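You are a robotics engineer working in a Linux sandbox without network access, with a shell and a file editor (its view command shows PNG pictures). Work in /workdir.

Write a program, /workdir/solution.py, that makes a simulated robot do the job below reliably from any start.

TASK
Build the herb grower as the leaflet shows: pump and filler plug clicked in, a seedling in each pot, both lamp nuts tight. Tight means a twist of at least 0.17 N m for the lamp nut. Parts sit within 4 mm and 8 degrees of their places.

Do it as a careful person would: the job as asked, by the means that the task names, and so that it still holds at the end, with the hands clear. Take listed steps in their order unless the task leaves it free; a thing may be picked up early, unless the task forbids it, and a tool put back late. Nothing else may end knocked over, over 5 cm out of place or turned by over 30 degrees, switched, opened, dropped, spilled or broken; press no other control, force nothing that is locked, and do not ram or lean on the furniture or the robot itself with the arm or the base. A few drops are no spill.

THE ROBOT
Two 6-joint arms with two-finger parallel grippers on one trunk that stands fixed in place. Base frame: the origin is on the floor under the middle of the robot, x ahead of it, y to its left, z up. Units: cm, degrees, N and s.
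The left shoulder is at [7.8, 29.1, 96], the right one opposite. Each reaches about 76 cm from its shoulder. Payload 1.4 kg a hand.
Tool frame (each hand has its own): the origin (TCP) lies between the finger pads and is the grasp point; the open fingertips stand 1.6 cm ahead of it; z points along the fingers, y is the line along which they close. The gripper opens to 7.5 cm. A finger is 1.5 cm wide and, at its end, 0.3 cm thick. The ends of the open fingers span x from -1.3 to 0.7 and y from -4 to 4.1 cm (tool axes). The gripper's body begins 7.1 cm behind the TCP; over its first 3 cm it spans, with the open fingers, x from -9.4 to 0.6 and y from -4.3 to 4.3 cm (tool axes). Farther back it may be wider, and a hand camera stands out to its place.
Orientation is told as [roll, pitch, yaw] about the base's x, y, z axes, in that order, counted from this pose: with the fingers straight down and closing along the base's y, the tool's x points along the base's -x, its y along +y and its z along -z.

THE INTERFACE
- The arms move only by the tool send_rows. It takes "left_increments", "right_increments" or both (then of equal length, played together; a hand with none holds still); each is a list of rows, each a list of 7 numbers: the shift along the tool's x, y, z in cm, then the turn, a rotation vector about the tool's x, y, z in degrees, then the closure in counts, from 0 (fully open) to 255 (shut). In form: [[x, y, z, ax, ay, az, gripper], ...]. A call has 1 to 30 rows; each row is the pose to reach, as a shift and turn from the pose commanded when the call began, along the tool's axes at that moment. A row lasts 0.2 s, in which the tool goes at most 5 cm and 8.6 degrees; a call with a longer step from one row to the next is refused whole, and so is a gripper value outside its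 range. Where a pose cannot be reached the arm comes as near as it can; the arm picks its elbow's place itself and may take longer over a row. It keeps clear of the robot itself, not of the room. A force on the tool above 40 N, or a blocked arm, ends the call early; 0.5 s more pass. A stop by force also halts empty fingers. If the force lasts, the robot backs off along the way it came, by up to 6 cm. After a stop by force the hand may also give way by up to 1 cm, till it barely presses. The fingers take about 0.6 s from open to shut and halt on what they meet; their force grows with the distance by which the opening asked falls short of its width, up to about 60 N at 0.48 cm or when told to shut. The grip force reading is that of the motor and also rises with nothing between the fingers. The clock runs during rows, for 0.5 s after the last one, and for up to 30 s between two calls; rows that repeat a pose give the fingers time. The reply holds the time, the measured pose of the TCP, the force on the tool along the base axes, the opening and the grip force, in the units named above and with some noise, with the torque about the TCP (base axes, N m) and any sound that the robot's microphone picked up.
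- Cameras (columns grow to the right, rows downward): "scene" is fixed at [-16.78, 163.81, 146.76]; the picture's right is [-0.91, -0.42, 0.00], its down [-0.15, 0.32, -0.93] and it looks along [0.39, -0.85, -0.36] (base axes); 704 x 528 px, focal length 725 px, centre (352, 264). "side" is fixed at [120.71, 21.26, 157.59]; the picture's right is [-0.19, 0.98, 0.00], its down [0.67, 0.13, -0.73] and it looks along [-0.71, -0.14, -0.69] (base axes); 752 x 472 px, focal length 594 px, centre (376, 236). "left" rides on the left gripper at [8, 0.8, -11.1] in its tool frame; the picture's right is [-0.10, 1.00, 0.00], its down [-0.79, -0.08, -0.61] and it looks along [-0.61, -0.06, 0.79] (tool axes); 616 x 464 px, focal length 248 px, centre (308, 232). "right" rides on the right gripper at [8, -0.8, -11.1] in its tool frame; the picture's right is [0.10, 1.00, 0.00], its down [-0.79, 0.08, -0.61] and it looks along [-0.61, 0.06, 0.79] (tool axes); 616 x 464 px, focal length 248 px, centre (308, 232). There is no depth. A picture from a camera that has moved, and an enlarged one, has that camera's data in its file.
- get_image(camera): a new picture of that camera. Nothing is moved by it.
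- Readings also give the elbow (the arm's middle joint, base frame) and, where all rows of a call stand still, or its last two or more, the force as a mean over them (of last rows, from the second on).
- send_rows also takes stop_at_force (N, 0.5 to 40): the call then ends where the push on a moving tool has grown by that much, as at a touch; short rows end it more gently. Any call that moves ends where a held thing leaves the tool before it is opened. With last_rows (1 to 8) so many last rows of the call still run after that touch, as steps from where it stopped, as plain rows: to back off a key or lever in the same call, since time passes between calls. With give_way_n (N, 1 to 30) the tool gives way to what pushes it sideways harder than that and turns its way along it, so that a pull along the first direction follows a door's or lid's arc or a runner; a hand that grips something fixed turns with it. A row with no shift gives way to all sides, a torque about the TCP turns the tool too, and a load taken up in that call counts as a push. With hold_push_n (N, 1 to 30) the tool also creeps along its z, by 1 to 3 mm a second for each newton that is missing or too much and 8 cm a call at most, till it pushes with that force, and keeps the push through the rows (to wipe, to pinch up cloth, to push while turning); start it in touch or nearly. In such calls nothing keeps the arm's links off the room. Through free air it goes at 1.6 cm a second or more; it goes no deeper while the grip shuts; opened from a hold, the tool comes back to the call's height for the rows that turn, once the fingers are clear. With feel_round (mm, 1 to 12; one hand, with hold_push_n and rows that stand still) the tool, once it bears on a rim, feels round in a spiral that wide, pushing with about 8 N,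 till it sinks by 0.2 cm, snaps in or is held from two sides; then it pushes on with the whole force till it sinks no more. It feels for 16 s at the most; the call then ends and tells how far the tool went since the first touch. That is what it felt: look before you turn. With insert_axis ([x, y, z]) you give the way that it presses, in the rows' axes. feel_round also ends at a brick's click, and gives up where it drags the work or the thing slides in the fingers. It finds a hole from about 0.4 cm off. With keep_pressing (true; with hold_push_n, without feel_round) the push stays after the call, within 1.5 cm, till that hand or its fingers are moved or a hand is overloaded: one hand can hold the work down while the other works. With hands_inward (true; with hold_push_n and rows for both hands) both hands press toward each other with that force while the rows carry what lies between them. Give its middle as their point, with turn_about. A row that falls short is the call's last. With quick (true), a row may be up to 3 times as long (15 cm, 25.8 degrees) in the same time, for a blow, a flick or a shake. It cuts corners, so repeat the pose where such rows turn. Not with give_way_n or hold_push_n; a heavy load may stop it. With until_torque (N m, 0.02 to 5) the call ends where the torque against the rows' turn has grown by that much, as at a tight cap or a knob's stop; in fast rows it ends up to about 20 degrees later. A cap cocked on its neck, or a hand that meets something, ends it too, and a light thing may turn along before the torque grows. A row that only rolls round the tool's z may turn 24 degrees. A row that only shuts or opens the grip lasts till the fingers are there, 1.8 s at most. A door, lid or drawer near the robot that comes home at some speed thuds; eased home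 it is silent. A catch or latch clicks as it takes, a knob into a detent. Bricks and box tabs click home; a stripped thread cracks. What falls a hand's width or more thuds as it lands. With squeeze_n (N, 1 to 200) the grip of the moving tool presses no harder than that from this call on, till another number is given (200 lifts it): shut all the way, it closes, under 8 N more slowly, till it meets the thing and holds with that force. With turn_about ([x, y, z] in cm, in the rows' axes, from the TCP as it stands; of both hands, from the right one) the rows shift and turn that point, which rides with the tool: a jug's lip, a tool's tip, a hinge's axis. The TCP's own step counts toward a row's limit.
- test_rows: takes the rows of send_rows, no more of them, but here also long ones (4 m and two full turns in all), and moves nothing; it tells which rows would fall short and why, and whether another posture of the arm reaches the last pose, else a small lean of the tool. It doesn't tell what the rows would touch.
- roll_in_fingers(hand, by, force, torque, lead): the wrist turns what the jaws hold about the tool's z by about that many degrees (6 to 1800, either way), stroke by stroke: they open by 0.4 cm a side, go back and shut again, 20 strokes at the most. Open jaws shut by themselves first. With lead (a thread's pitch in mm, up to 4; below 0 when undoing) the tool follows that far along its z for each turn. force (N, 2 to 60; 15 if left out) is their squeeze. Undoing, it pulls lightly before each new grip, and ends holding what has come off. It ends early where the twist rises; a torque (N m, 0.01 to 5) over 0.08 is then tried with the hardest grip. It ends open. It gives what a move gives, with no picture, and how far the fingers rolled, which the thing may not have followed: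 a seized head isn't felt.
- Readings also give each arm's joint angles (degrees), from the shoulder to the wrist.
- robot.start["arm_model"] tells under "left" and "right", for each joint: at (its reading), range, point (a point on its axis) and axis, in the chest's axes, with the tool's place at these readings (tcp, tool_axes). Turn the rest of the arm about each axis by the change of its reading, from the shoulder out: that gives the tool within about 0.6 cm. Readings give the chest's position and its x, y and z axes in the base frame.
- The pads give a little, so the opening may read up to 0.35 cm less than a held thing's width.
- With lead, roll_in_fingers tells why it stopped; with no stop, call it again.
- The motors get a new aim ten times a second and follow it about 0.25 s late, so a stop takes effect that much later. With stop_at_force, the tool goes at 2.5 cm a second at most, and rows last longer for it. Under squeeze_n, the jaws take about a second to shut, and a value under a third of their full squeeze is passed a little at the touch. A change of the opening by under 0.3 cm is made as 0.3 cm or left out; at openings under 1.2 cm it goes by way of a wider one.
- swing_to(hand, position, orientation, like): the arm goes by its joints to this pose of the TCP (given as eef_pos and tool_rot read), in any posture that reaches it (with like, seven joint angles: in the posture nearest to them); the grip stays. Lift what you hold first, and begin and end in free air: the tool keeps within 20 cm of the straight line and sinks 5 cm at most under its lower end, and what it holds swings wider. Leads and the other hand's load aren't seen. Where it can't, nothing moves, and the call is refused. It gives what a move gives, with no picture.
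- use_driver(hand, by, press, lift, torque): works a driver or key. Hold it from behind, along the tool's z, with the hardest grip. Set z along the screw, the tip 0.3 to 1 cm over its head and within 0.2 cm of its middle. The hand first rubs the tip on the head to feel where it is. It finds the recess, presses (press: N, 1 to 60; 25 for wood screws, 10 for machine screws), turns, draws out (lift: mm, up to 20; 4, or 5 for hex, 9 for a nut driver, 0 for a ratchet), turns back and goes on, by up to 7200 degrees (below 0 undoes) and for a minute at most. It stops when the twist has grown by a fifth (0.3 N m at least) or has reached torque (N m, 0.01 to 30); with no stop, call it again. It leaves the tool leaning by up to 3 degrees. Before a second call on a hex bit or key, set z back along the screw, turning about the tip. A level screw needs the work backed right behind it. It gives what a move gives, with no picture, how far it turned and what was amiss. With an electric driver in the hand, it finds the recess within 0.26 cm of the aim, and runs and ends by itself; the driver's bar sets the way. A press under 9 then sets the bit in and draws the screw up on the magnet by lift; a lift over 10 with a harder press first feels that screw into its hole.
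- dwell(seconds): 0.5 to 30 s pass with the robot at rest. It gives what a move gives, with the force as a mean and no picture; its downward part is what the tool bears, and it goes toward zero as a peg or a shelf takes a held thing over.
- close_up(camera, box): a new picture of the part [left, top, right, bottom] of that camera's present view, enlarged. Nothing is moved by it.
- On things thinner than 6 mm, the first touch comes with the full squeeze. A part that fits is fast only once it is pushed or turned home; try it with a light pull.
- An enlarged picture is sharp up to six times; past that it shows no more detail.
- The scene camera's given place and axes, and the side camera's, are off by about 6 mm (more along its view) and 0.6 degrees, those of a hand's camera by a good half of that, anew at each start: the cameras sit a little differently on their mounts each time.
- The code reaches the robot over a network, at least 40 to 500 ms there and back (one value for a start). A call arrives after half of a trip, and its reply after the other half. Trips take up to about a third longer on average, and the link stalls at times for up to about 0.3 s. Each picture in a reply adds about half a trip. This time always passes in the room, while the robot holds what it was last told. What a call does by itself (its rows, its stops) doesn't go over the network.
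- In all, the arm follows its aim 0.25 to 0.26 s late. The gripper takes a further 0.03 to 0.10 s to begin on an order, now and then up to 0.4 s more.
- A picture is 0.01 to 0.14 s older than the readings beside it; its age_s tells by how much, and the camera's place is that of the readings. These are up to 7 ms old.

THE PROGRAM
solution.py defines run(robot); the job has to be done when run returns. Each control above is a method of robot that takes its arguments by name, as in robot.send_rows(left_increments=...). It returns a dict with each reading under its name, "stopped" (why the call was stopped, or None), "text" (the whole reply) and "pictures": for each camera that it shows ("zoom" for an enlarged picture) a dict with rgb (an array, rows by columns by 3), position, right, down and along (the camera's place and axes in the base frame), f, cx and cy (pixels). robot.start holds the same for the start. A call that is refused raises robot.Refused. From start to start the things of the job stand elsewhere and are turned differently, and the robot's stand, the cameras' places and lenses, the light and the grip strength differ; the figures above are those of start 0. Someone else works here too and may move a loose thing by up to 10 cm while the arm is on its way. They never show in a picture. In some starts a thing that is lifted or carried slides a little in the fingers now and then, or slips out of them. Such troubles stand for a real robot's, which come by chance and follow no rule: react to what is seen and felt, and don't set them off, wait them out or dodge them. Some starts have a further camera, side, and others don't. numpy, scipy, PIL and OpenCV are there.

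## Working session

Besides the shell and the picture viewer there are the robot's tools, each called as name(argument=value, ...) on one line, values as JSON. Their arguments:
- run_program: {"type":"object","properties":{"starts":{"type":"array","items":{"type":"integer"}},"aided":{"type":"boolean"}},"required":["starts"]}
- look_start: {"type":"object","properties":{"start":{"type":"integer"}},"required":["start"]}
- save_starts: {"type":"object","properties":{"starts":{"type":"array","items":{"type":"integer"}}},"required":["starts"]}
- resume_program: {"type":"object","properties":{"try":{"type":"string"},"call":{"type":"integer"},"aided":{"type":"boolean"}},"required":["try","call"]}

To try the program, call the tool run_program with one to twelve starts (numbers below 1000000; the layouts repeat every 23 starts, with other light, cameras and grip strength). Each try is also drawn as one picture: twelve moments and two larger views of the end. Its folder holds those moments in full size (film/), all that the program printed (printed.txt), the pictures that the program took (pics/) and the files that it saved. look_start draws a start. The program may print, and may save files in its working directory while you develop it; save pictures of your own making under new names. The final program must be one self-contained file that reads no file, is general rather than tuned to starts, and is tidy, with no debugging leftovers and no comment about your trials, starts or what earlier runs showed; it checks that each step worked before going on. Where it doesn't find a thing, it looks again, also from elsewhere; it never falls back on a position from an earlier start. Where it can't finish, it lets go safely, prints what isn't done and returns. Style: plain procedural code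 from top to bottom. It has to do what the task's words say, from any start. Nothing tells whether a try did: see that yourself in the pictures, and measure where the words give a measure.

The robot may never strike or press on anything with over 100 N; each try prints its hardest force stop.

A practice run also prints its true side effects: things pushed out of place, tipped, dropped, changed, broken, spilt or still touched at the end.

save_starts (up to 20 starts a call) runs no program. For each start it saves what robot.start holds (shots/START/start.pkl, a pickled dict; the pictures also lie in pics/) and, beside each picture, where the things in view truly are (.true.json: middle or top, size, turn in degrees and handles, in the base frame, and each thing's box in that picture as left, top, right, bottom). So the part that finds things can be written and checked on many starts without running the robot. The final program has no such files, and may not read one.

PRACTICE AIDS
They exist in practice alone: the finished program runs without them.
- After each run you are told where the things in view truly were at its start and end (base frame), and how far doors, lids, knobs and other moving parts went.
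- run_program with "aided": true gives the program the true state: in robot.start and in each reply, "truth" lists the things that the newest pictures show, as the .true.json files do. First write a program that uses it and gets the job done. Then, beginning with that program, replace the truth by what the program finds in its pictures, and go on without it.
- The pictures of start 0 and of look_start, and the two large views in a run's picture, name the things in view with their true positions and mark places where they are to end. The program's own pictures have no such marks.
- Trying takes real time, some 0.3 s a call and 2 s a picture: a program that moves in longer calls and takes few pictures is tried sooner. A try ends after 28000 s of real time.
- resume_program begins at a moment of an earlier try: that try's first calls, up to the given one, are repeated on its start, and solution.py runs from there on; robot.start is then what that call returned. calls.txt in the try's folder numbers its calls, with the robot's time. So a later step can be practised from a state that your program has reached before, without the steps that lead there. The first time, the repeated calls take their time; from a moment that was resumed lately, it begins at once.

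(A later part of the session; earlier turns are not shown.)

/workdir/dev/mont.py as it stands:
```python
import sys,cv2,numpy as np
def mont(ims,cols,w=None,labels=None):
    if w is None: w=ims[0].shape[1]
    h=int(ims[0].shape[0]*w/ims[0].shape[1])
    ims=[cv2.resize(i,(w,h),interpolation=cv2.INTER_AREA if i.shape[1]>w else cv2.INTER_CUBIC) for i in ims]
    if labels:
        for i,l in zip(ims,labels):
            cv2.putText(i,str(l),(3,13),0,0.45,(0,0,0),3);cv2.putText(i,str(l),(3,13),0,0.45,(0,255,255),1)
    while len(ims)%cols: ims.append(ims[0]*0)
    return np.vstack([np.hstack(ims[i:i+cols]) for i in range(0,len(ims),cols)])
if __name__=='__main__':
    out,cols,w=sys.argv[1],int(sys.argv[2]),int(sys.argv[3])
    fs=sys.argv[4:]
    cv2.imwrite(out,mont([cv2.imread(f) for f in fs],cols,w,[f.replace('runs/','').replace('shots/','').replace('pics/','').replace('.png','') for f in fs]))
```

View /workdir/tmp/m.png

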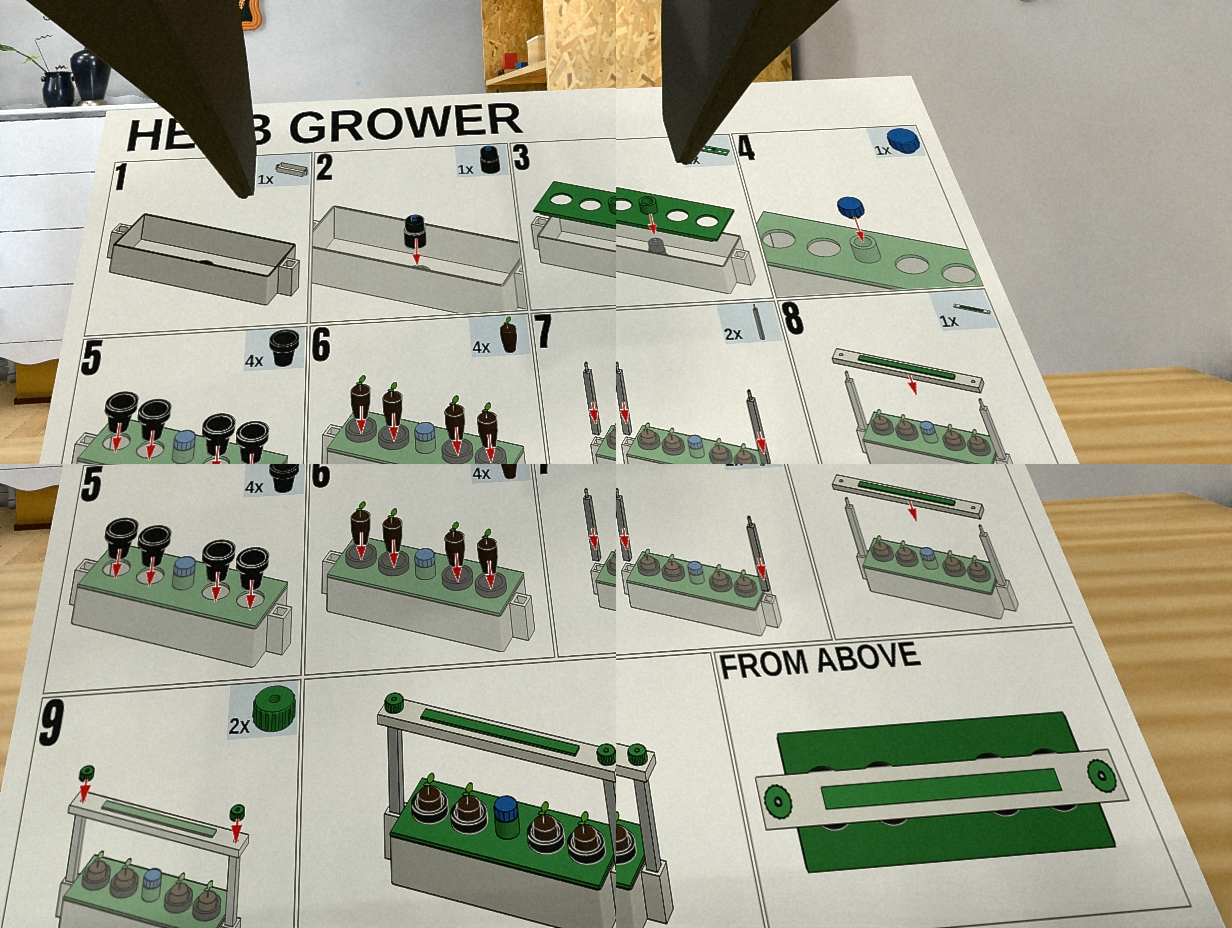

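```bash
cd /workdir && mkdir -p src && cat > src/kin.py <<'E'
import math
import cv2
import numpy as np
from scipy.spatial.transform import Rotation

# ---------------------------------------------------------------- poses

UP = np.array([0.0, 0.0, 1.0])


def unit(v):
    v = np.asarray(v, float)
    return v / (np.linalg.norm(v, axis=-1, keepdims=True) + 1e-12)


def turn(vector):
    """Rotation matrix of a rotation vector in degrees."""
    return cv2.Rodrigues(np.radians(np.asarray(vector, float)))[0]


def turn_of(R):
    """Rotation vector, in degrees, of a rotation matrix."""
    return Rotation.from_matrix(R[:3, :3]).as_rotvec(degrees=True)


def pose(p=(0, 0, 0), R=None):
    T = np.eye(4)
    T[:3, 3] = p
    if R is not None:
        T[:3, :3] = R
    return T


def inv(T):
    return pose(-T[:3, :3].T @ T[:3, 3], T[:3, :3].T)


def apply(T, points):
    return np.asarray(points, float) @ T[:3, :3].T + T[:3, 3]


def shifted(T, by):
    return pose(T[:3, 3] + np.asarray(by, float), T[:3, :3])


def about(point, vector):
    """The motion that turns by a rotation vector about a point."""
    R = turn(vector)
    return pose(point - R @ point, R)


def between(A, B, s):
    return pose(A[:3, 3] * (1 - s) + B[:3, 3] * s, A[:3, :3] @ turn(s * turn_of(A[:3, :3].T @ B[:3, :3])))


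def gap(A, B):
    """Distance and angle from one pose to another."""
    cosine = (np.sum(A[:3, :3] * B[:3, :3]) - 1) / 2
    return float(np.linalg.norm(A[:3, 3] - B[:3, 3])), math.degrees(math.acos(max(-1.0, min(1.0, cosine))))


def angle(a, b):
    return math.degrees(math.acos(max(-1.0, min(1.0, float(unit(a) @ unit(b))))))


# ---------------------------------------------------------------- the arms

HANDS = ("left", "right")
SIDE = {"left": 1.0, "right": -1.0}
ARM_BASE = {"left": np.array([6.0, 30.0, 96.0]), "right": np.array([6.0, -30.0, 96.0])}
SHOULDER_OUT, UPPER_ARM, FOREARM, ELBOW_ZERO, WRIST, HAND, CRANK = 2.0, 26.4, 25.224, 13.76, 7.4, 16.6, 4.4
JOINT_LOW = np.array([-140.0, -88.0, 18.0, -88.0, -88.0, -118.0])
JOINT_HIGH = np.array([140.0, 118.0, 175.0, 88.0, 88.0, 118.0])
FINGERS_DOWN = np.diag([-1.0, 1.0, -1.0])


def tool_turn(heading, tilt=0.0, lean=0.0):
    """Fingers down, then leant about the heading, tilted toward it, with the camera on the side away from it."""
    return turn([0, 0, heading]) @ turn([lean, 0, 0]) @ turn([0, -tilt, 0]) @ FINGERS_DOWN


def joints_read(hand, reply):
    q = reply[hand + "_joint angles"]
    s = SIDE[hand]
    return np.array([-s * q[0], q[1], q[3], q[4], s * (q[5] - 90), s * q[6]])


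def pose_read(hand, reply):
    R = Rotation.from_euler("xyz", reply[hand + "_tool_rot"], degrees=True).as_matrix() @ FINGERS_DOWN
    return pose(reply[hand + "_eef_pos"], R)


def chain(hand, q):
    """The tool's pose, and a point on each joint's axis with that axis."""
    a = np.radians(q)
    out = np.array([math.cos(a[0]), math.sin(a[0]), 0.0])
    across = np.array([-out[1], out[0], 0.0])
    slopes = (a[1], a[1] + a[2] - math.radians(ELBOW_ZERO), a[1] + a[2] + a[3])
    upper, fore, link = [out * math.sin(s) + UP * math.cos(s) for s in slopes]
    shoulder = ARM_BASE[hand] + SHOULDER_OUT * out
    elbow = shoulder + UPPER_ARM * upper
    wrist = elbow + FOREARM * fore
    knuckle = wrist + WRIST * link
    ahead = -out * math.cos(slopes[2]) + UP * math.sin(slopes[2])
    z = link * math.cos(a[4]) + across * math.sin(a[4])
    side = across * math.cos(a[4]) - link * math.sin(a[4])
    x = -ahead * math.cos(a[5]) - side * math.sin(a[5])
    y = side * math.cos(a[5]) - ahead * math.sin(a[5])
    T = pose(knuckle + HAND * z + CRANK * x, np.array([x, y, z]).T)
    return T, np.array([ARM_BASE[hand], shoulder, elbow, wrist, knuckle, knuckle]), np.array([UP, across, across, across, ahead, -z])


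def joints_for(hand, T, margin=0.0):
    """Joint angles that give a tool pose, or None where it is out of reach or range."""
    x, z = T[:3, 0], T[:3, 2]
    k = T[:3, 3] - HAND * z - CRANK * x - ARM_BASE[hand]
    azimuth = math.atan2(k[1], k[0])
    c, s = math.cos(azimuth), math.sin(azimuth)
    slope = math.atan2(z[0] * c + z[1] * s, z[2]) % (2 * math.pi)
    swing = math.asin(max(-1.0, min(1.0, z[1] * c - z[0] * s)))
    r = math.hypot(k[0], k[1]) - SHOULDER_OUT - WRIST * math.sin(slope)
    h = k[2] - WRIST * math.cos(slope)
    cosine = (r * r + h * h - UPPER_ARM ** 2 - FOREARM ** 2) / (2 * UPPER_ARM * FOREARM)
    if abs(cosine) > 1:
        return None
    bend = math.acos(cosine)
    lift = math.atan2(r, h) - math.atan2(FOREARM * math.sin(bend), UPPER_ARM + FOREARM * math.cos(bend))
    x_out, x_across = x[0] * c + x[1] * s, x[1] * c - x[0] * s
    x_ahead = -x_out * math.cos(slope) + x[2] * math.sin(slope)
    x_side = x_across * math.cos(swing) - (x_out * math.sin(slope) + x[2] * math.cos(slope)) * math.sin(swing)
    elbow = bend + math.radians(ELBOW_ZERO)
    q = np.degrees([azimuth, lift, elbow, slope - lift - elbow, swing, math.atan2(-x_side, -x_ahead)])
    if np.any(q < JOINT_LOW + margin) or np.any(q > JOINT_HIGH - margin):
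        return None
    return q
E
python3 - <<'E'
import sys,pickle; sys.path.insert(0,'src')
from kin import *
np.set_printoptions(precision=2,suppress=True)
for s in range(5):
    d=pickle.load(open(f'shots/{s}/start.pkl','rb'))
    for h in HANDS:
        m=d['arm_model'][h]
        q=joints_read(h,{h+'_joint angles':m['at']}); T=chain(h,q)[0]; Tr=pose(np.array(m['tcp'])+[0,0,96],np.array(m['tool_axes']).T)
        print(h,(inv(T)@Tr)[:3,3],turn_of(inv(T)@Tr),joints_for(h,pose_read(h,d))-q)
        p=d['pictures'][h]; C=pose(p['position'],np.array([p['right'],p['down'],p['along']]).T)
        X=inv(T)@C; print('    ',X[:3,3],turn_of(X))
r={'left_joint angles':[15.9, 24.8, 0.0, 69.9, 35.9, 102.0, 10.8],'left_eef_pos':[57.97, 17.95, 105.11],'left_tool_rot':[-0.8, -50.4, 0.8]}
print(joints_for('left',pose_read('left',r)),joints_read('left',r))
for z in (76,80,84,94):
  print('z',z)
  for hd in (0,45,90,110):
    o=[]
    for tilt in (-45,-30,-15,0,15,30,45,60,75,90):
        ok=[x for x in range(10,90) if joints_for('left',pose([6+x,30,z],tool_turn(hd,tilt)),3) is not None]
        o.append('%d:%s'%(tilt,(min(ok),max(ok)) if ok else '-'))
    print('  hd',hd,' '.join(o))
E
```

```text
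left [-0.01  0.    0.03] [ 0. -0. -0.] [-0.01  0.06 -0.03 -0.01  0.01 -0.  ]
     [  7.97   0.75 -11.09] [-28.44 -31.41  91.76]
right [0.   0.   0.02] [ 0.01 -0.01 -0.  ] [-0.03 -0.03  0.08 -0.07  0.03  0.01]
     [  7.95  -0.78 -11.07] [-30.56 -27.76  81.12]
left [-0.01 -0.    0.03] [-0. -0.  0.] [-0.02  0.02  0.09 -0.11 -0.04  0.  ]
     [  7.97   0.76 -11.12] [-28.38 -31.45  91.86]
right [-0.   -0.    0.03] [-0. -0.  0.] [-0.02  0.03  0.02 -0.04  0.05 -0.03]
     [  7.94  -0.78 -11.1 ] [-30.49 -27.8   81.19]
left [ 0.01 -0.    0.03] [ 0.01  0.01 -0.  ] [-0.01  0.07 -0.04  0.    0.06  0.01]
     [  7.97   0.71 -11.1 ] [-28.41 -31.33  91.7 ]
right [-0.   -0.    0.02] [ 0.   -0.01 -0.  ] [ 0.01 -0.01  0.09 -0.07 -0.02  0.01]
     [  7.95  -0.78 -11.07] [-30.57 -27.68  81.04]
left [-0.    0.01  0.03] [-0. -0.  0.] [-0.05  0.    0.06 -0.06  0.03  0.02]
     [  7.99   0.73 -11.1 ] [-28.46 -31.2   91.75]
right [-0.   -0.    0.03] [0.   0.01 0.  ] [-0.01 -0.06  0.17 -0.13 -0.02  0.01]
     [  7.95  -0.78 -11.07] [-30.57 -27.56  81.1 ]
left [-0.   -0.    0.03] [0.   0.01 0.  ] [-0.03 -0.02  0.08 -0.1   0.    0.03]
     [  7.98   0.74 -11.1 ] [-28.43 -31.39  91.77]
right [0.   0.   0.03] [ 0.01  0.01 -0.  ] [-0.01  0.04 -0.01  0.    0.01 -0.03]
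     [  7.93  -0.77 -11.07] [-30.55 -27.75  81.12]
[-15.9   24.93  69.79  35.94  12.    10.79] [-15.9  24.8  69.9  35.9  12.   10.8]
z 76
  hd 0 -45:(10, 27) -30:(10, 34) -15:(10, 42) 0:(10, 48) 15:(13, 55) 30:(20, 61) 45:(26, 67) 60:(33, 71) 75:(47, 74) 90:(60, 75)
  hd 45 -45:(10, 32) -30:(10, 39) -15:(10, 45) 0:(10, 50) 15:(13, 54) 30:(17, 59) 45:(19, 63) 60:(14, 66) 75:(19, 69) 90:(53, 69)
  hd 90 -45:(10, 49) -30:(10, 51) -15:(10, 52) 0:(11, 53) 15:(11, 53) 30:(12, 52) 45:(27, 51) 60:- 75:- 90:-
  hd 110 -45:(10, 57) -30:(10, 57) -15:(10, 56) 0:(12, 54) 15:(10, 52) 30:- 45:- 60:- 75:- 90:-
z 80
  hd 0 -45:(10, 25) -30:(10, 33) -15:(10, 41) 0:(10, 48) 15:(10, 54) 30:(18, 61) 45:(25, 67) 60:(31, 72) 75:(44, 75) 90:(58, 76)
  hd 45 -45:(10, 30) -30:(10, 38) -15:(10, 44) 0:(10, 49) 15:(10, 54) 30:(13, 58) 45:(16, 62) 60:(14, 66) 75:(19, 69) 90:(51, 70)
  hd 90 -45:(10, 48) -30:(10, 51) -15:(10, 52) 0:(10, 52) 15:(10, 52) 30:(12, 52) 45:(27, 50) 60:- 75:- 90:-
  hd 110 -45:(10, 57) -30:(10, 56) -15:(10, 55) 0:(10, 54) 15:(10, 51) 30:- 45:- 60:- 75:- 90:-
z 84
  hd 0 -45:(10, 22) -30:(10, 30) -15:(10, 39) 0:(10, 47) 15:(10, 53) 30:(10, 60) 45:(22, 66) 60:(30, 71) 75:(38, 75) 90:(55, 76)
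  hd 45 -45:(10, 27) -30:(10, 35) -15:(10, 42) 0:(10, 48) 15:(10, 53) 30:(10, 57) 45:(10, 62) 60:(14, 66) 75:(19, 69) 90:(49, 70)
  hd 90 -45:(10, 48) -30:(10, 50) -15:(10, 51) 0:(10, 51) 15:(10, 51) 30:(12, 51) 45:(27, 49) 60:- 75:- 90:-
  hd 110 -45:(10, 57) -30:(10, 56) -15:(10, 55) 0:(10, 53) 15:(10, 50) 30:- 45:- 60:- 75:- 90:-
z 94
  hd 0 -45:- -30:(10, 15) -15:(10, 29) 0:(10, 41) 15:(10, 50) 30:(10, 57) 45:(10, 64) 60:(17, 70) 75:(30, 74) 90:(37, 77)
  hd 45 -45:- -30:(10, 22) -15:(10, 34) 0:(10, 42) 15:(10, 49) 30:(10, 54) 45:(12, 59) 60:(14, 64) 75:(19, 68) 90:(28, 71)
  hd 90 -45:(10, 41) -30:(10, 44) -15:(10, 45) 0:(10, 45) 15:(10, 45) 30:(12, 44) 45:(27, 40) 60:- 75:- 90:-
  hd 110 -45:(10, 55) -30:(10, 53) -15:(10, 50) 0:(10, 47) 15:(11, 42) 30:- 45:- 60:- 75:- 90:-
```

```bash
cd /workdir && sed -i 's/7.4, 16.6, 4.4/7.4, 16.63, 4.4/' src/kin.py && cat > dev/expbase.py <<'E'

import pickle, time
LOG=[]
CMD={}
GRIP={'left':0,'right':0}
LAST={}
N=[0]
def call(robot,name,**kw):
    t=time.time()
    r=getattr(robot,name)(**kw)
    N[0]+=1
    if 'left_eef_pos' in r: LAST.update(r)
    LOG.append(dict(n=N[0],name=name,kw=kw,read={k:v for k,v in LAST.items() if k not in('pictures','text','arm_model')},truth=r.get('truth'),text=r['text'],cmd={h:CMD[h].copy() for h in CMD},
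        pics={c:{k:v for k,v in p.items() if k!='rgb'} for c,p in r['pictures'].items()},dt=time.time()-t))
    return r
def init(robot):
    LAST.update(robot.start)
    for h in HANDS: CMD[h]=pose_read(h,robot.start)
def rows(robot,h,Ts,grip=None,**kw):
    if grip is not None: GRIP[h]=grip
    for i in range(0,len(Ts),30):
        out=[]
        for T in Ts[i:i+30]:
            D=inv(CMD[h])@T
            out.append([float(v) for v in (*D[:3,3],*turn_of(D),GRIP[h])])
        CMD[h]=Ts[i:i+30][-1]
        r=call(robot,'send_rows',**{h+'_increments':out},**kw)
        if r['stopped']:
            print('STOPPED',r['stopped']); CMD[h]=pose_read(h,r); break
    return r
def line(robot,h,T,step=3,astep=6,**kw):
    d,a=gap(CMD[h],T); n=max(1,int(np.ceil(max(d/step,a/astep))))
    return rows(robot,h,[between(CMD[h],T,(i+1)/n) for i in range(n)],**kw)
def go(robot,h,T,**kw):
    q0,q1=joints_for(h,CMD[h],-5),joints_for(h,T,2)
    if q1 is None: print('unreachable',T[:3,3]); return None
    n=1
    while True:
        Ts=[chain(h,q0+(q1-q0)*i/n)[0] for i in range(n+1)]
        if all(gap(a,b)[0]<4 and gap(a,b)[1]<8 for a,b in zip(Ts,Ts[1:])): break
        n+=1
    return rows(robot,h,Ts[1:],**kw)
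def zoom_at(robot,cam,P,rad):
    p=robot.start['pictures'][cam]; H,W=p['rgb'].shape[:2]
    if cam in HANDS:
        X=inv(pose_read(cam,robot.start))@pose(p['position'],np.array([p['right'],p['down'],p['along']]).T)
        C=pose_read(cam,LAST)@X
    else: C=pose(p['position'],np.array([p['right'],p['down'],p['along']]).T)
    c=apply(inv(C),P); u,v=p['f']*c[0]/c[2]+p['cx'],p['f']*c[1]/c[2]+p['cy']
    hh=min(H/2,max(H/12,p['f']*rad/c[2])); ww=hh*W/H
    u=np.clip(u,ww,W-ww); v=np.clip(v,hh,H-hh)
    return call(robot,'close_up',camera=cam,box=[int(u-ww),int(v-hh),int(u+ww),int(v+hh)])
def run(robot):
    np.set_printoptions(precision=2,suppress=True,linewidth=200)
    init(robot)
    try: main(robot)
    finally: pickle.dump(LOG,open('log.pkl','wb'))
E
cat > dev/e1.py <<'E'
def main(robot):
    h='left'
    go(robot,h,pose([45,25,100],tool_turn(0,30)))
    for hd,tilt,lean,x in [(0,0,0,40),(90,0,0,42),(-90,0,0,42),(45,0,0,40),(-45,0,0,40),(0,90,0,60),(0,90,90,60),(0,90,-90,60),(0,135,0,60)]:
        R=tool_turn(hd,tilt,lean)
        r=go(robot,h,pose([x,25,94 if tilt<10 else 112 if tilt<100 else 125],R))
        if r is None: continue
        print(N[0],hd,tilt,lean,(inv(CMD[h])@pose_read(h,r))[:3,3],turn_of(inv(CMD[h])@pose_read(h,r)),r['left_ft_force'],r['left_moment'],LOG[-1]['dt'])
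        P=apply(CMD[h],[0,0,-10])
        zoom_at(robot,'side',P,16); zoom_at(robot,'scene',P,16)
        print(LOG[-1]['dt'])
    go(robot,h,pose([45,25,100],tool_turn(0,30)))
E
cat src/kin.py dev/expbase.py dev/e1.py > solution.py
```

```text
(no output)
```

run_program(starts=[0])

```text
start 0: the program ran to its end; ended at 39 s after 29 calls; force stops 0; side effects: none; picture: runs/006_start0/film.png
truly, at the start (base frame, cm): grower tank middle [52.0, 12.5, 77.9], turned -90.0 degrees; pot deck middle [64.5, 39.5, 76.4], turned -90.0 degrees; grow pot middle [42.3, 58.2, 75.8], turned 177.0 degrees; seedling plug middle [41.0, -22.0, 78.2], turned -85.0 degrees; grow pot middle [54.0, 43.0, 77.0], turned -90.0 degrees; seedling plug middle [46.2, -14.8, 78.2], turned -53.0 degrees; grow pot middle [43.6, 36.9, 77.0], turned -158.0 degrees; seedling plug middle [37.6, -27.7, 77.3], turned -103.0 degrees; grow pot middle [42.2, 14.3, 77.0], turned -91.0 degrees; seedling plug middle [66.8, -31.1, 77.3], turned -44.0 degrees; lamp post middle [60.6, -17.5, 76.4], turned -90.0 degrees; lamp post middle [60.6, -24.0, 76.4], turned -90.0 degrees; lamp bar middle [66.8, 5.0, 75.7], turned -90.0 degrees; water pump middle [48.1, 51.5, 76.2], turned -147.0 degrees; filler plug middle [37.0, 44.8, 74.9], turned 141.0 degrees; lamp nut middle [57.6, -10.5, 75.5], turned -115.0 degrees
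truly, at the end (base frame, cm): grower tank middle [52.0, 12.5, 77.9], turned -90.0 degrees; pot deck middle [64.5, 39.5, 76.4], turned -90.0 degrees; grow pot middle [42.3, 58.2, 75.8], turned 177.0 degrees; seedling plug middle [41.0, -22.0, 78.2], turned -85.0 degrees; grow pot middle [54.0, 43.0, 77.0], turned -90.0 degrees; seedling plug middle [46.2, -14.8, 78.2], turned -53.0 degrees; grow pot middle [43.6, 36.9, 77.0], turned -158.0 degrees; seedling plug middle [37.6, -27.7, 77.3], turned -103.0 degrees; grow pot middle [42.2, 14.3, 77.0], turned -91.0 degrees; seedling plug middle [66.8, -31.1, 77.3], turned -44.0 degrees; lamp post middle [60.6, -17.5, 76.4], turned -90.0 degrees; lamp post middle [60.6, -24.0, 76.4], turned -90.0 degrees; lamp bar middle [66.8, 5.0, 75.7], turned -90.0 degrees; water pump middle [48.1, 51.5, 76.2], turned -147.0 degrees; filler plug middle [37.0, 44.8, 74.9], turned 141.0 degrees; lamp nut middle [57.6, -10.5, 75.5], turned -115.0 degrees
2 0 0 0 [ 0.05  0.08 -0.08] [ 0.  -0.3  0.1] [-2.8, 0.3, -1.3] [0.02, -0.05, 0.03] 0.9993348121643066
0.6878139972686768
5 90 0 0 [ 0.06 -0.06  0.1 ] [-0.3 -0.   0.2] [1.6, 0.4, -0.3] [0.0, 0.0, -0.04] 2.02761173248291
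0.7531366348266602
8 -90 0 0 [ 0.17 -0.1   0.02] [ 0.1 -0.2 -0.4] [-3.3, 0.9, -0.5] [-0.03, -0.04, 0.09] 3.5277023315429688
0.684518575668335
11 45 0 0 [0.04 0.01 0.02] [0.2 0.  0.4] [0.9, -0.5, -0.3] [0.02, -0.01, -0.02] 2.898244857788086
0.7702004909515381
14 -45 0 0 [-0.01  0.   -0.11] [-0.2 -0.3 -0.4] [2.9, -0.1, 2.2] [0.06, 0.03, 0.05] 2.1086349487304688
0.650414228439331
17 0 90 0 [ 0.14 -0.21  0.06] [0.2  0.38 0.32] [2.1, -0.5, -0.9] [0.07, 0.01, -0.02] 2.3631129264831543
0.7814395427703857
20 0 90 90 [ 0.08  0.3  -0.08] [-0.1 -0.2 -0.5] [1.2, -0.3, 0.2] [-0.06, 0.03, -0.01] 2.036536455154419
0.662329912185669
23 0 90 -90 [0.09 0.16 0.1 ] [-0.1 -0.3  0.3] [-0.7, -1.0, -0.3] [0.02, -0.06, -0.02] 3.7341785430908203
0.6823611259460449
26 0 135 0 [ 0.02  0.13 -0.12] [-0.1  0.3  0. ] [-3.2, 1.0, -0.3] [-0.02, 0.06, -0.05] 2.419297456741333
0.6180474758148193
```

```bash
cd /workdir; cat runs/006*/printed.txt;  python3 dev/mont.py tmp/m.png 4 400 runs/006_start0/pics/*_zoom.png
```

```text
2 0 0 0 [ 0.05  0.08 -0.08] [ 0.  -0.3  0.1] [-2.8, 0.3, -1.3] [0.02, -0.05, 0.03] 0.9993348121643066
0.6878139972686768
5 90 0 0 [ 0.06 -0.06  0.1 ] [-0.3 -0.   0.2] [1.6, 0.4, -0.3] [0.0, 0.0, -0.04] 2.02761173248291
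0.7531366348266602
8 -90 0 0 [ 0.17 -0.1   0.02] [ 0.1 -0.2 -0.4] [-3.3, 0.9, -0.5] [-0.03, -0.04, 0.09] 3.5277023315429688
0.684518575668335
11 45 0 0 [0.04 0.01 0.02] [0.2 0.  0.4] [0.9, -0.5, -0.3] [0.02, -0.01, -0.02] 2.898244857788086
0.7702004909515381
14 -45 0 0 [-0.01  0.   -0.11] [-0.2 -0.3 -0.4] [2.9, -0.1, 2.2] [0.06, 0.03, 0.05] 2.1086349487304688
0.650414228439331
17 0 90 0 [ 0.14 -0.21  0.06] [0.2  0.38 0.32] [2.1, -0.5, -0.9] [0.07, 0.01, -0.02] 2.3631129264831543
0.7814395427703857
20 0 90 90 [ 0.08  0.3  -0.08] [-0.1 -0.2 -0.5] [1.2, -0.3, 0.2] [-0.06, 0.03, -0.01] 2.036536455154419
0.662329912185669
23 0 90 -90 [0.09 0.16 0.1 ] [-0.1 -0.3  0.3] [-0.7, -1.0, -0.3] [0.02, -0.06, -0.02] 3.7341785430908203
0.6823611259460449
26 0 135 0 [ 0.02  0.13 -0.12] [-0.1  0.3  0. ] [-3.2, 1.0, -0.3] [-0.02, 0.06, -0.05] 2.419297456741333
0.6180474758148193
```

View /workdir/tmp/m.png

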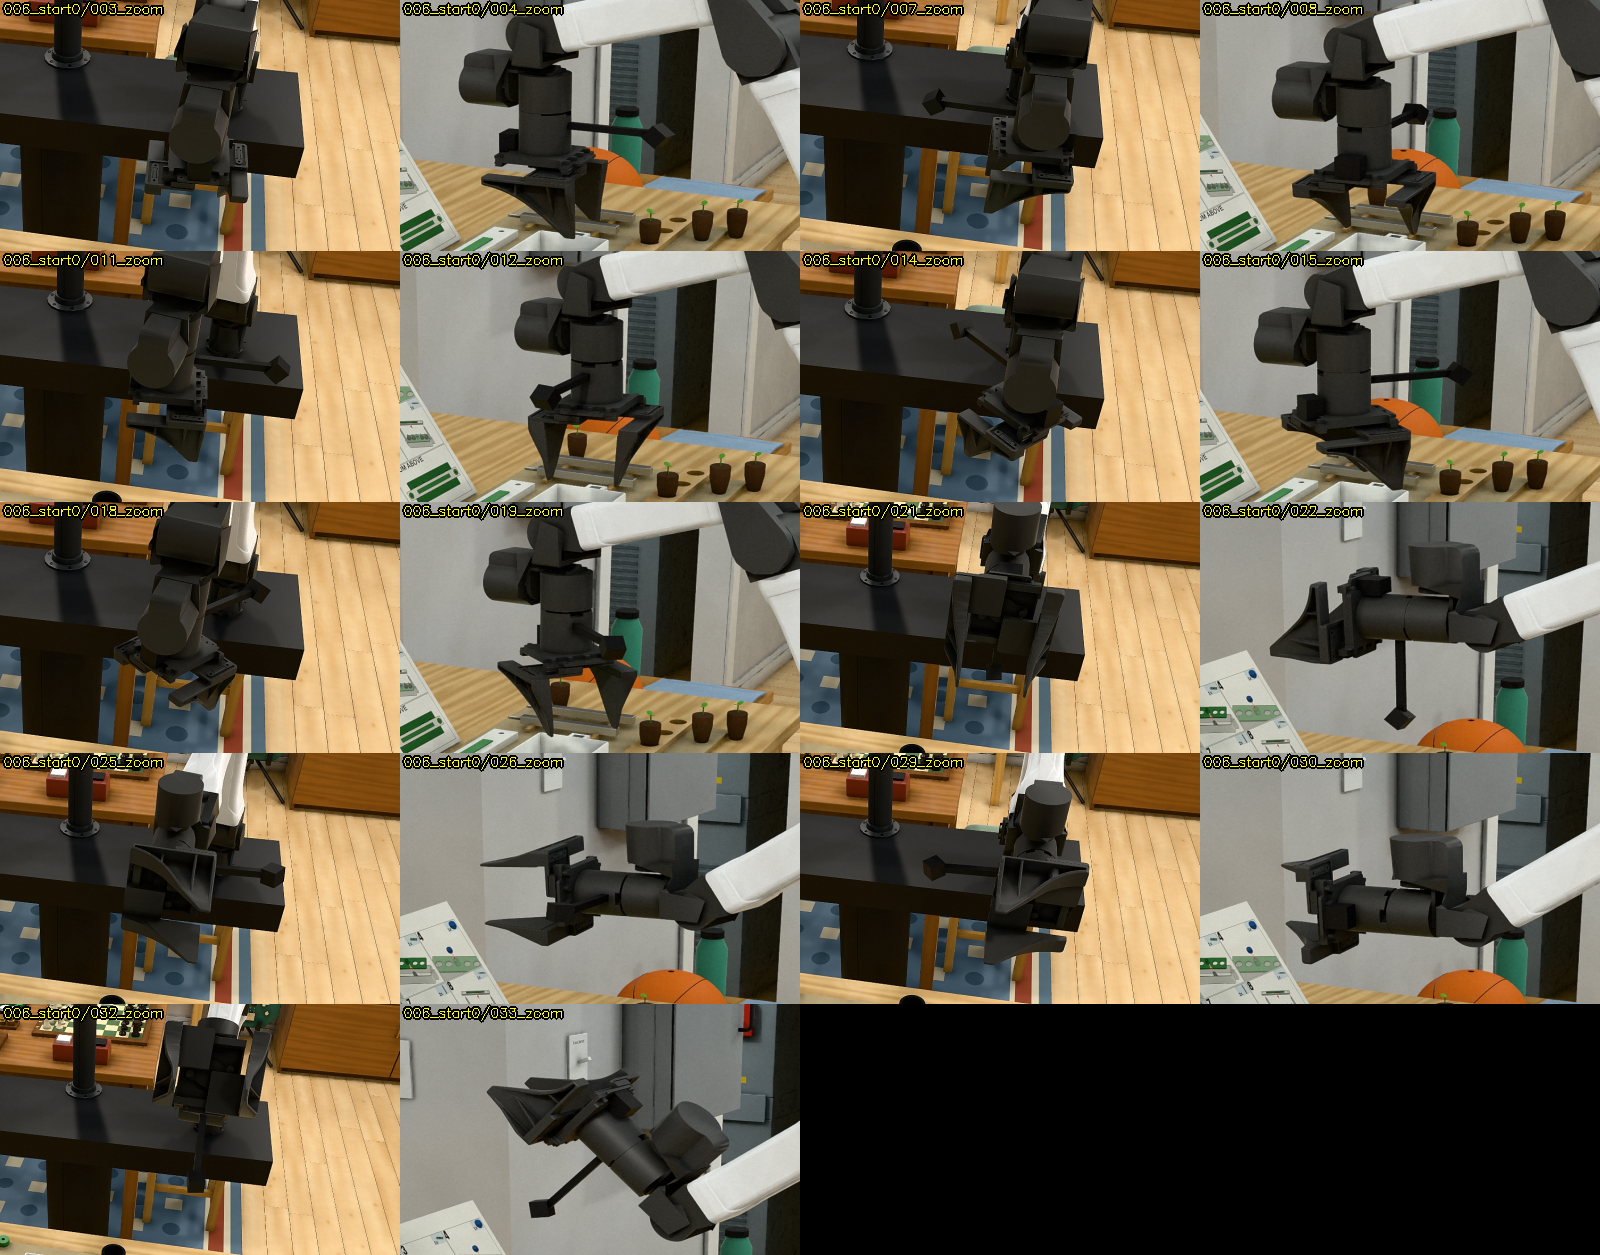

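```bash
cd /workdir && cat > dev/lib.py <<'E'
import sys,json,glob,pickle,os
sys.path.insert(0,'/workdir/src'); sys.path.insert(0,'/workdir/dev')
from kin import *
from mont import mont
np.set_printoptions(precision=2,suppress=True,linewidth=200)
def load(run):
    run=glob.glob(f'/workdir/runs/{run:03d}_*')[0] if isinstance(run,int) else run
    L=pickle.load(open(run+'/log.pkl','rb'))
    fs=[f for f in sorted(glob.glob(run+'/pics/*.png')) if not os.path.basename(f).startswith('000')]
    P=[l for l in L if l['pics']]
    assert len(fs)==len(P),(len(fs),len(P))
    out=[]
    for f,l in zip(fs,P):
        p=dict(list(l['pics'].values())[0]); p['file']=f; p['cam']=l['kw']['camera']; p['read']=l['read']; p['truth']=l['truth']; p['n']=l['n'];p['cmd']=l['cmd']
        p['C']=pose(p['position'],Rotation.from_matrix(np.array([p['right'],p['down'],p['along']]).T).as_matrix())
        out.append(p)
    return L,out
def proj(p,X,C=None):
    c=apply(inv(p['C'] if C is None else C),X)
    return np.stack([p['f']*c[...,0]/c[...,2]+p['cx']-0.5,p['f']*c[...,1]/c[...,2]+p['cy']-0.5],-1)
def rectify(p,T,ur,vr,s=20,C=None,gamma=1,grid=1,im=None):
    u,v=np.meshgrid(np.arange(ur[0],ur[1],1/s),np.arange(vr[0],vr[1],1/s))
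    uv=proj(p,apply(T,np.stack([u,v,u*0],-1)),C).astype(np.float32)
    if im is None: im=cv2.imread(p['file'])
    o=cv2.remap(im,uv[...,0],uv[...,1],cv2.INTER_CUBIC)
    o=(255*(o/255.)**gamma).astype(np.uint8)
    g=o.copy()
    if grid:
      for a in np.arange(np.ceil(ur[0]/grid)*grid,ur[1],grid):
        x=int(round((a-ur[0])*s)); cv2.line(g,(x,0),(x,9999),(0,0,255) if abs(a)<1e-6 else (255,255,0),1); cv2.putText(o,'%g'%a,(x+1,10),0,0.33,(0,0,255),1)
      for a in np.arange(np.ceil(vr[0]/grid)*grid,vr[1],grid):
        y=int(round((a-vr[0])*s)); cv2.line(g,(0,y),(9999,y),(0,0,255) if abs(a)<1e-6 else (255,255,0),1); cv2.putText(o,'%g'%a,(1,y-1),0,0.33,(0,0,255),1)
    return cv2.addWeighted(o,0.72,g,0.28,0)
E
python3 - <<'E'
import sys; sys.path.insert(0,'dev')
from lib import *
L,P=load(6)
XZ=lambda y:pose([0,y,0],np.array([[1,0,0],[0,0,1],[0,-1,0]]).T)
YZ=lambda x:pose([x,0,0],np.array([[0,1,0],[0,0,1],[1,0,0]]).T)
g=lambda n:[p for p in P if n in p['file'].split('/')[-1]][0]
ims=[]
for n,T,ur in (('004',XZ(0),(-16,12)),('004',XZ(4),(-16,12)),('016',YZ(0),(-14,14))):
    p=g(n); ims.append(rectify(p,pose_read('left',p['read'])@T,ur,(-30,4),20,gamma=0.6,grid=2))
cv2.imwrite('tmp/m.png',np.hstack(ims))
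E
cat > dev/e2.py <<'E'
def main(robot):
    tank=[t for t in robot.start['truth'] if t['name']=='grower tank'][0]
    c=np.array(tank['centre'])
    rng=np.random.default_rng(1)
    for h in HANDS:
        go(robot,h,pose([28,SIDE[h]*48,100],tool_turn(SIDE[h]*30,10)))
    for h in HANDS:
        p=robot.start['pictures'][h]
        X=inv(pose_read(h,robot.start))@pose(p['position'],np.array([p['right'],p['down'],p['along']]).T)
        n=0
        while n<36:
            aim=c+[rng.uniform(-2,14),SIDE[h]*rng.uniform(-8,35),0]
            az=np.degrees(np.arctan2(aim[1]-SIDE[h]*30,aim[0]-6))
            R=tool_turn(az+rng.uniform(-90,90)*rng.uniform(0.2,1),rng.uniform(-10,65),rng.uniform(-25,25))
            cam=aim-(R@X[:3,:3]@unit([0,-0.35,1]))*rng.uniform(20,38)
            T=pose(cam-R@X[:3,3],R)
            if T[2,3]<91 or T[0,3]>64 or cam[2]<92 or joints_for(h,T,6) is None: continue
            r=go(robot,h,T,grip=0 if n<30 else [60,120,180,230,255,0][n-30])
            call(robot,'get_image',camera=h)
            if n>=29: call(robot,'close_up',camera=h,box=[205,135,411,290])
            n+=1
        go(robot,h,pose([28,SIDE[h]*48,100],tool_turn(SIDE[h]*30,10)))
E
cat src/kin.py dev/expbase.py dev/e2.py > solution.py
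```

```text
Traceback (most recent call last):
  File "<stdin>", line 9, in <module>
  File "<stdin>", line 6, in <lambda>
IndexError: list index out of range
```

View /workdir/tmp/m.png

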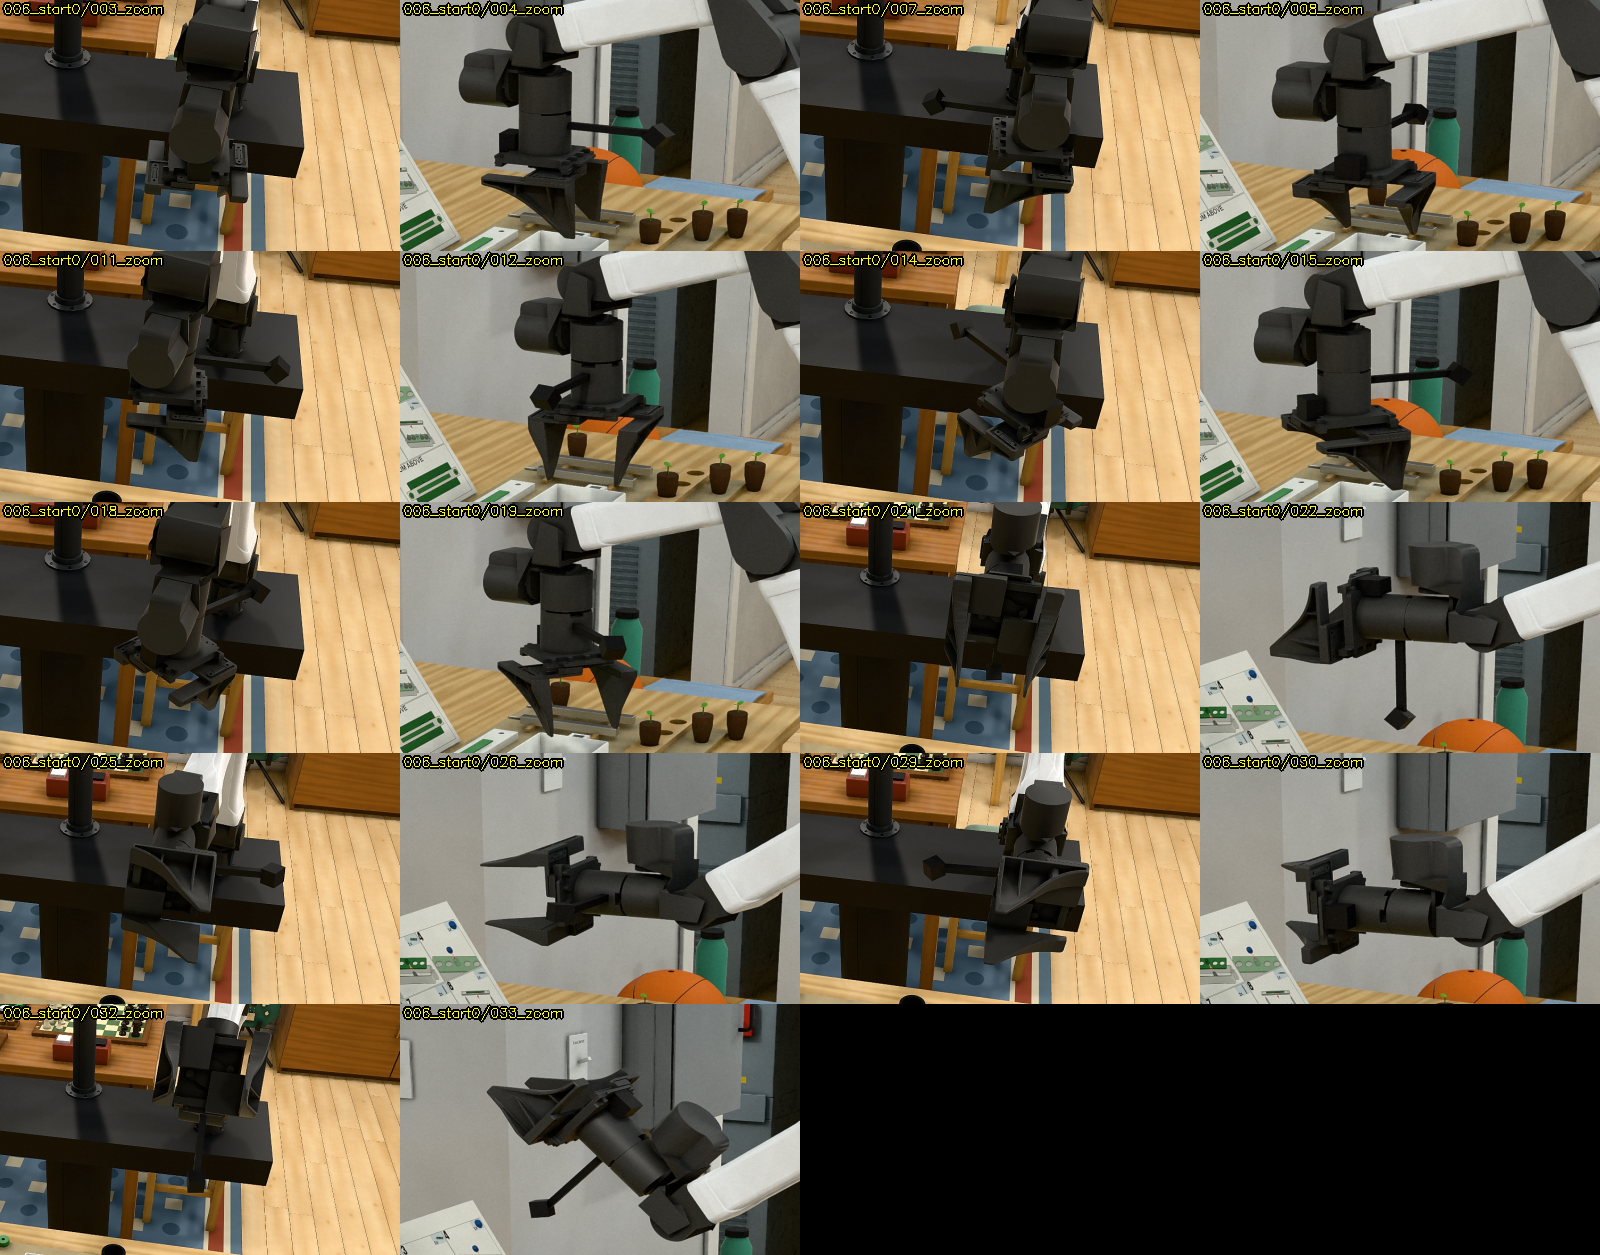

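run_program(starts=[0,1,2,3], aided=true)

```text
start 0: the program ran to its end; ended at 162 s after 162 calls; force stops 0; side effects: none; picture: runs/007_start0/film.png
truly, at the start (base frame, cm): grower tank middle [52.0, 12.5, 77.9], turned -90.0 degrees; pot deck middle [64.5, 39.5, 76.4], turned -90.0 degrees; grow pot middle [42.3, 58.2, 75.8], turned 177.0 degrees; seedling plug middle [41.0, -22.0, 78.2], turned -85.0 degrees; grow pot middle [54.0, 43.0, 77.0], turned -90.0 degrees; seedling plug middle [46.2, -14.8, 78.2], turned -53.0 degrees; grow pot middle [43.6, 36.9, 77.0], turned -158.0 degrees; seedling plug middle [37.6, -27.7, 77.3], turned -103.0 degrees; grow pot middle [42.2, 14.3, 77.0], turned -91.0 degrees; seedling plug middle [66.8, -31.1, 77.3], turned -44.0 degrees; lamp post middle [60.6, -17.5, 76.4], turned -90.0 degrees; lamp post middle [60.6, -24.0, 76.4], turned -90.0 degrees; lamp bar middle [66.8, 5.0, 75.7], turned -90.0 degrees; water pump middle [48.1, 51.5, 76.2], turned -147.0 degrees; filler plug middle [37.0, 44.8, 74.9], turned 141.0 degrees; lamp nut middle [57.6, -10.5, 75.5], turned -115.0 degrees
truly, at the end (base frame, cm): grower tank middle [52.0, 12.5, 77.9], turned -90.0 degrees; pot deck middle [64.5, 39.5, 76.4], turned -90.0 degrees; grow pot middle [42.3, 58.2, 75.8], turned 177.0 degrees; seedling plug middle [41.0, -22.0, 78.2], turned -85.0 degrees; grow pot middle [54.0, 43.0, 77.0], turned -90.0 degrees; seedling plug middle [46.2, -14.8, 78.2], turned -53.0 degrees; grow pot middle [43.6, 36.9, 77.0], turned -158.0 degrees; seedling plug middle [37.6, -27.7, 77.3], turned -103.0 degrees; grow pot middle [42.2, 14.3, 77.0], turned -91.0 degrees; seedling plug middle [66.8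, -31.1, 77.3], turned -44.0 degrees; lamp post middle [60.6, -17.5, 76.4], turned -90.0 degrees; lamp post middle [60.6, -24.0, 76.4], turned -90.0 degrees; lamp bar middle [66.8, 5.0, 75.7], turned -90.0 degrees; water pump middle [48.1, 51.5, 76.2], turned -147.0 degrees; filler plug middle [37.0, 44.8, 74.9], turned 141.0 degrees; lamp nut middle [57.6, -10.5, 75.5], turned -115.0 degrees

start 1: the program ran to its end; ended at 165 s after 162 calls; force stops 0; side effects: none; picture: runs/007_start1/film.png
truly, at the start (base frame, cm): grower tank middle [52.0, 7.5, 77.9], turned -90.0 degrees; pot deck middle [64.5, 34.5, 76.4], turned -90.0 degrees; grow pot middle [40.5, 56.1, 76.1], turned 127.0 degrees; seedling plug middle [60.1, -34.4, 78.2], turned 38.0 degrees; grow pot middle [35.4, 42.0, 75.8], turned -111.0 degrees; seedling plug middle [41.7, -43.4, 77.3], turned -145.0 degrees; grow pot middle [35.0, 19.2, 75.8], turned -141.0 degrees; seedling plug middle [37.9, -19.4, 77.3], turned 71.0 degrees; grow pot middle [39.2, 30.0, 77.0], turned -12.0 degrees; seedling plug middle [40.5, -33.5, 78.2], turned 25.0 degrees; lamp post middle [60.6, -22.5, 76.4], turned -90.0 degrees; lamp post middle [60.6, -29.0, 76.4], turned -90.0 degrees; lamp bar middle [66.8, 0.0, 75.7], turned -90.0 degrees; water pump middle [59.4, 57.7, 75.3], turned 11.0 degrees; filler plug middle [50.2, 42.5, 75.8], turned 123.0 degrees; lamp nut middle [55.7, -17.3, 75.5], turned -85.0 degrees
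truly, at the end (base frame, cm): grower tank middle [52.0, 7.5, 77.9], turned -90.0 degrees; pot deck middle [64.5, 34.5, 76.4], turned -90.0 degrees; grow pot middle [40.5, 56.1, 76.1], turned 127.0 degrees; seedling plug middle [60.1, -34.4, 78.2], turned 38.0 degrees; grow pot middle [35.4, 42.0, 75.8], turned -111.0 degrees; seedling plug middle [41.7, -43.4, 77.3], turned -145.0 degrees; grow pot middle [35.0, 19.2, 75.8], turned -141.0 degrees; seedling plug middle [37.9, -19.4, 77.3], turned 71.0 degrees; grow pot middle [39.2, 30.0, 77.0], turned -12.0 degrees; seedling plug middle [40.5, -33.5, 78.2], turned 25.0 degrees; lamp post middle [60.6, -22.5, 76.4], turned -90.0 degrees; lamp post middle [60.6, -29.0, 76.4], turned -90.0 degrees; lamp bar middle [66.8, 0.0, 75.7], turned -90.0 degrees; water pump middle [59.4, 57.7, 75.3], turned 11.0 degrees; filler plug middle [50.2, 42.5, 75.8], turned 123.0 degrees; lamp nut middle [55.7, -17.3, 75.5], turned -85.0 degrees

start 2: the program ran to its end; ended at 200 s after 162 calls; force stops 0; side effects: none; picture: runs/007_start2/film.png
truly, at the start (base frame, cm): grower tank middle [52.0, 7.5, 77.9], turned -90.0 degrees; pot deck middle [64.5, 34.5, 76.4], turned -90.0 degrees; grow pot middle [53.4, 56.2, 76.1], turned -54.0 degrees; seedling plug middle [36.3, -25.8, 77.3], turned 5.0 degrees; grow pot middle [53.4, 36.1, 77.0], turned -131.0 degrees; seedling plug middle [56.6, -43.6, 77.3], turned -40.0 degrees; grow pot middle [42.6, 13.3, 77.0], turned -62.0 degrees; seedling plug middle [40.9, -39.6, 75.5], turned 135.0 degrees; grow pot middle [40.3, 29.7, 77.0], turned 133.0 degrees; seedling plug middle [50.8, -44.8, 77.3], turned -175.0 degrees; lamp post middle [60.6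, -22.5, 76.4], turned -90.0 degrees; lamp post middle [60.6, -29.0, 76.4], turned -90.0 degrees; lamp bar middle [66.8, 0.0, 75.7], turned -90.0 degrees; water pump middle [44.5, 52.2, 75.3], turned 72.0 degrees; filler plug middle [44.2, 40.3, 75.8], turned -68.0 degrees; lamp nut middle [49.7, -29.0, 75.5], turned -50.0 degrees
truly, at the end (base frame, cm): grower tank middle [52.0, 7.5, 77.9], turned -90.0 degrees; pot deck middle [64.5, 34.5, 76.4], turned -90.0 degrees; grow pot middle [53.4, 56.2, 76.1], turned -54.0 degrees; seedling plug middle [36.3, -25.8, 77.3], turned 5.0 degrees; grow pot middle [53.4, 36.1, 77.0], turned -131.0 degrees; seedling plug middle [56.6, -43.6, 77.3], turned -40.0 degrees; grow pot middle [42.6, 13.3, 77.0], turned -62.0 degrees; seedling plug middle [40.9, -39.6, 75.5], turned 135.0 degrees; grow pot middle [40.3, 29.7, 77.0], turned 133.0 degrees; seedling plug middle [50.8, -44.8, 77.3], turned -175.0 degrees; lamp post middle [60.6, -22.5, 76.4], turned -90.0 degrees; lamp post middle [60.6, -29.0, 76.4], turned -90.0 degrees; lamp bar middle [66.8, 0.0, 75.7], turned -90.0 degrees; water pump middle [44.5, 52.2, 75.3], turned 72.0 degrees; filler plug middle [44.2, 40.3, 75.8], turned -68.0 degrees; lamp nut middle [49.7, -29.0, 75.5], turned -50.0 degrees

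start 3: the program ran to its end; ended at 158 s after 162 calls; force stops 0; side effects: none; picture: runs/007_start3/film.png
truly, at the start (base frame, cm): grower tank middle [57.0, 2.5, 77.9], turned -90.0 degrees; pot deck middle [69.5, 29.5, 76.4], turned -90.0 degrees; grow pot middle [49.2, 43.7, 77.0], turned -73.0 degrees; seedling plug middle [55.8, -41.2, 77.3], turned 77.0 degrees; grow pot middle [54.2, 33.5, 77.0], turned 63.0 degrees; seedling plug middle [42.4, -20.9, 77.3], turned 88.0 degrees; grow pot middle [46.9, 13.7, 77.0], turned -118.0 degrees; seedling plug middle [45.4, -37.4, 78.2], turned -164.0 degrees; grow pot middle [47.5, -2.0, 77.0], turned -55.0 degrees; seedling plug middle [53.2, -47.7, 77.3], turned 45.0 degrees; lamp post middle [65.6, -27.5, 76.4], turned -90.0 degrees; lamp post middle [65.6, -34.0, 76.4], turned -90.0 degrees; lamp bar middle [71.8, -5.0, 75.7], turned -90.0 degrees; water pump middle [51.8, 50.5, 75.3], turned -66.0 degrees; filler plug middle [42.9, 39.5, 75.0], turned -6.0 degrees; lamp nut middle [43.2, -28.5, 75.1], turned 55.0 degrees
truly, at the end (base frame, cm): grower tank middle [57.0, 2.5, 77.9], turned -90.0 degrees; pot deck middle [69.5, 29.5, 76.4], turned -90.0 degrees; grow pot middle [49.2, 43.7, 77.0], turned -73.0 degrees; seedling plug middle [55.8, -41.2, 77.3], turned 77.0 degrees; grow pot middle [54.2, 33.5, 77.0], turned 63.0 degrees; seedling plug middle [42.4, -20.9, 77.3], turned 88.0 degrees; grow pot middle [46.9, 13.7, 77.0], turned -118.0 degrees; seedling plug middle [45.4, -37.4, 78.2], turned -164.0 degrees; grow pot middle [47.5, -2.0, 77.0], turned -55.0 degrees; seedling plug middle [53.2, -47.7, 77.3], turned 45.0 degrees; lamp post middle [65.6, -27.5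, 76.4], turned -90.0 degrees; lamp post middle [65.6, -34.0, 76.4], turned -90.0 degrees; lamp bar middle [71.8, -5.0, 75.7], turned -90.0 degrees; water pump middle [51.8, 50.5, 75.3], turned -66.0 degrees; filler plug middle [42.9, 39.5, 75.0], turned -6.0 degrees; lamp nut middle [43.2, -28.5, 75.1], turned 55.0 degrees
```

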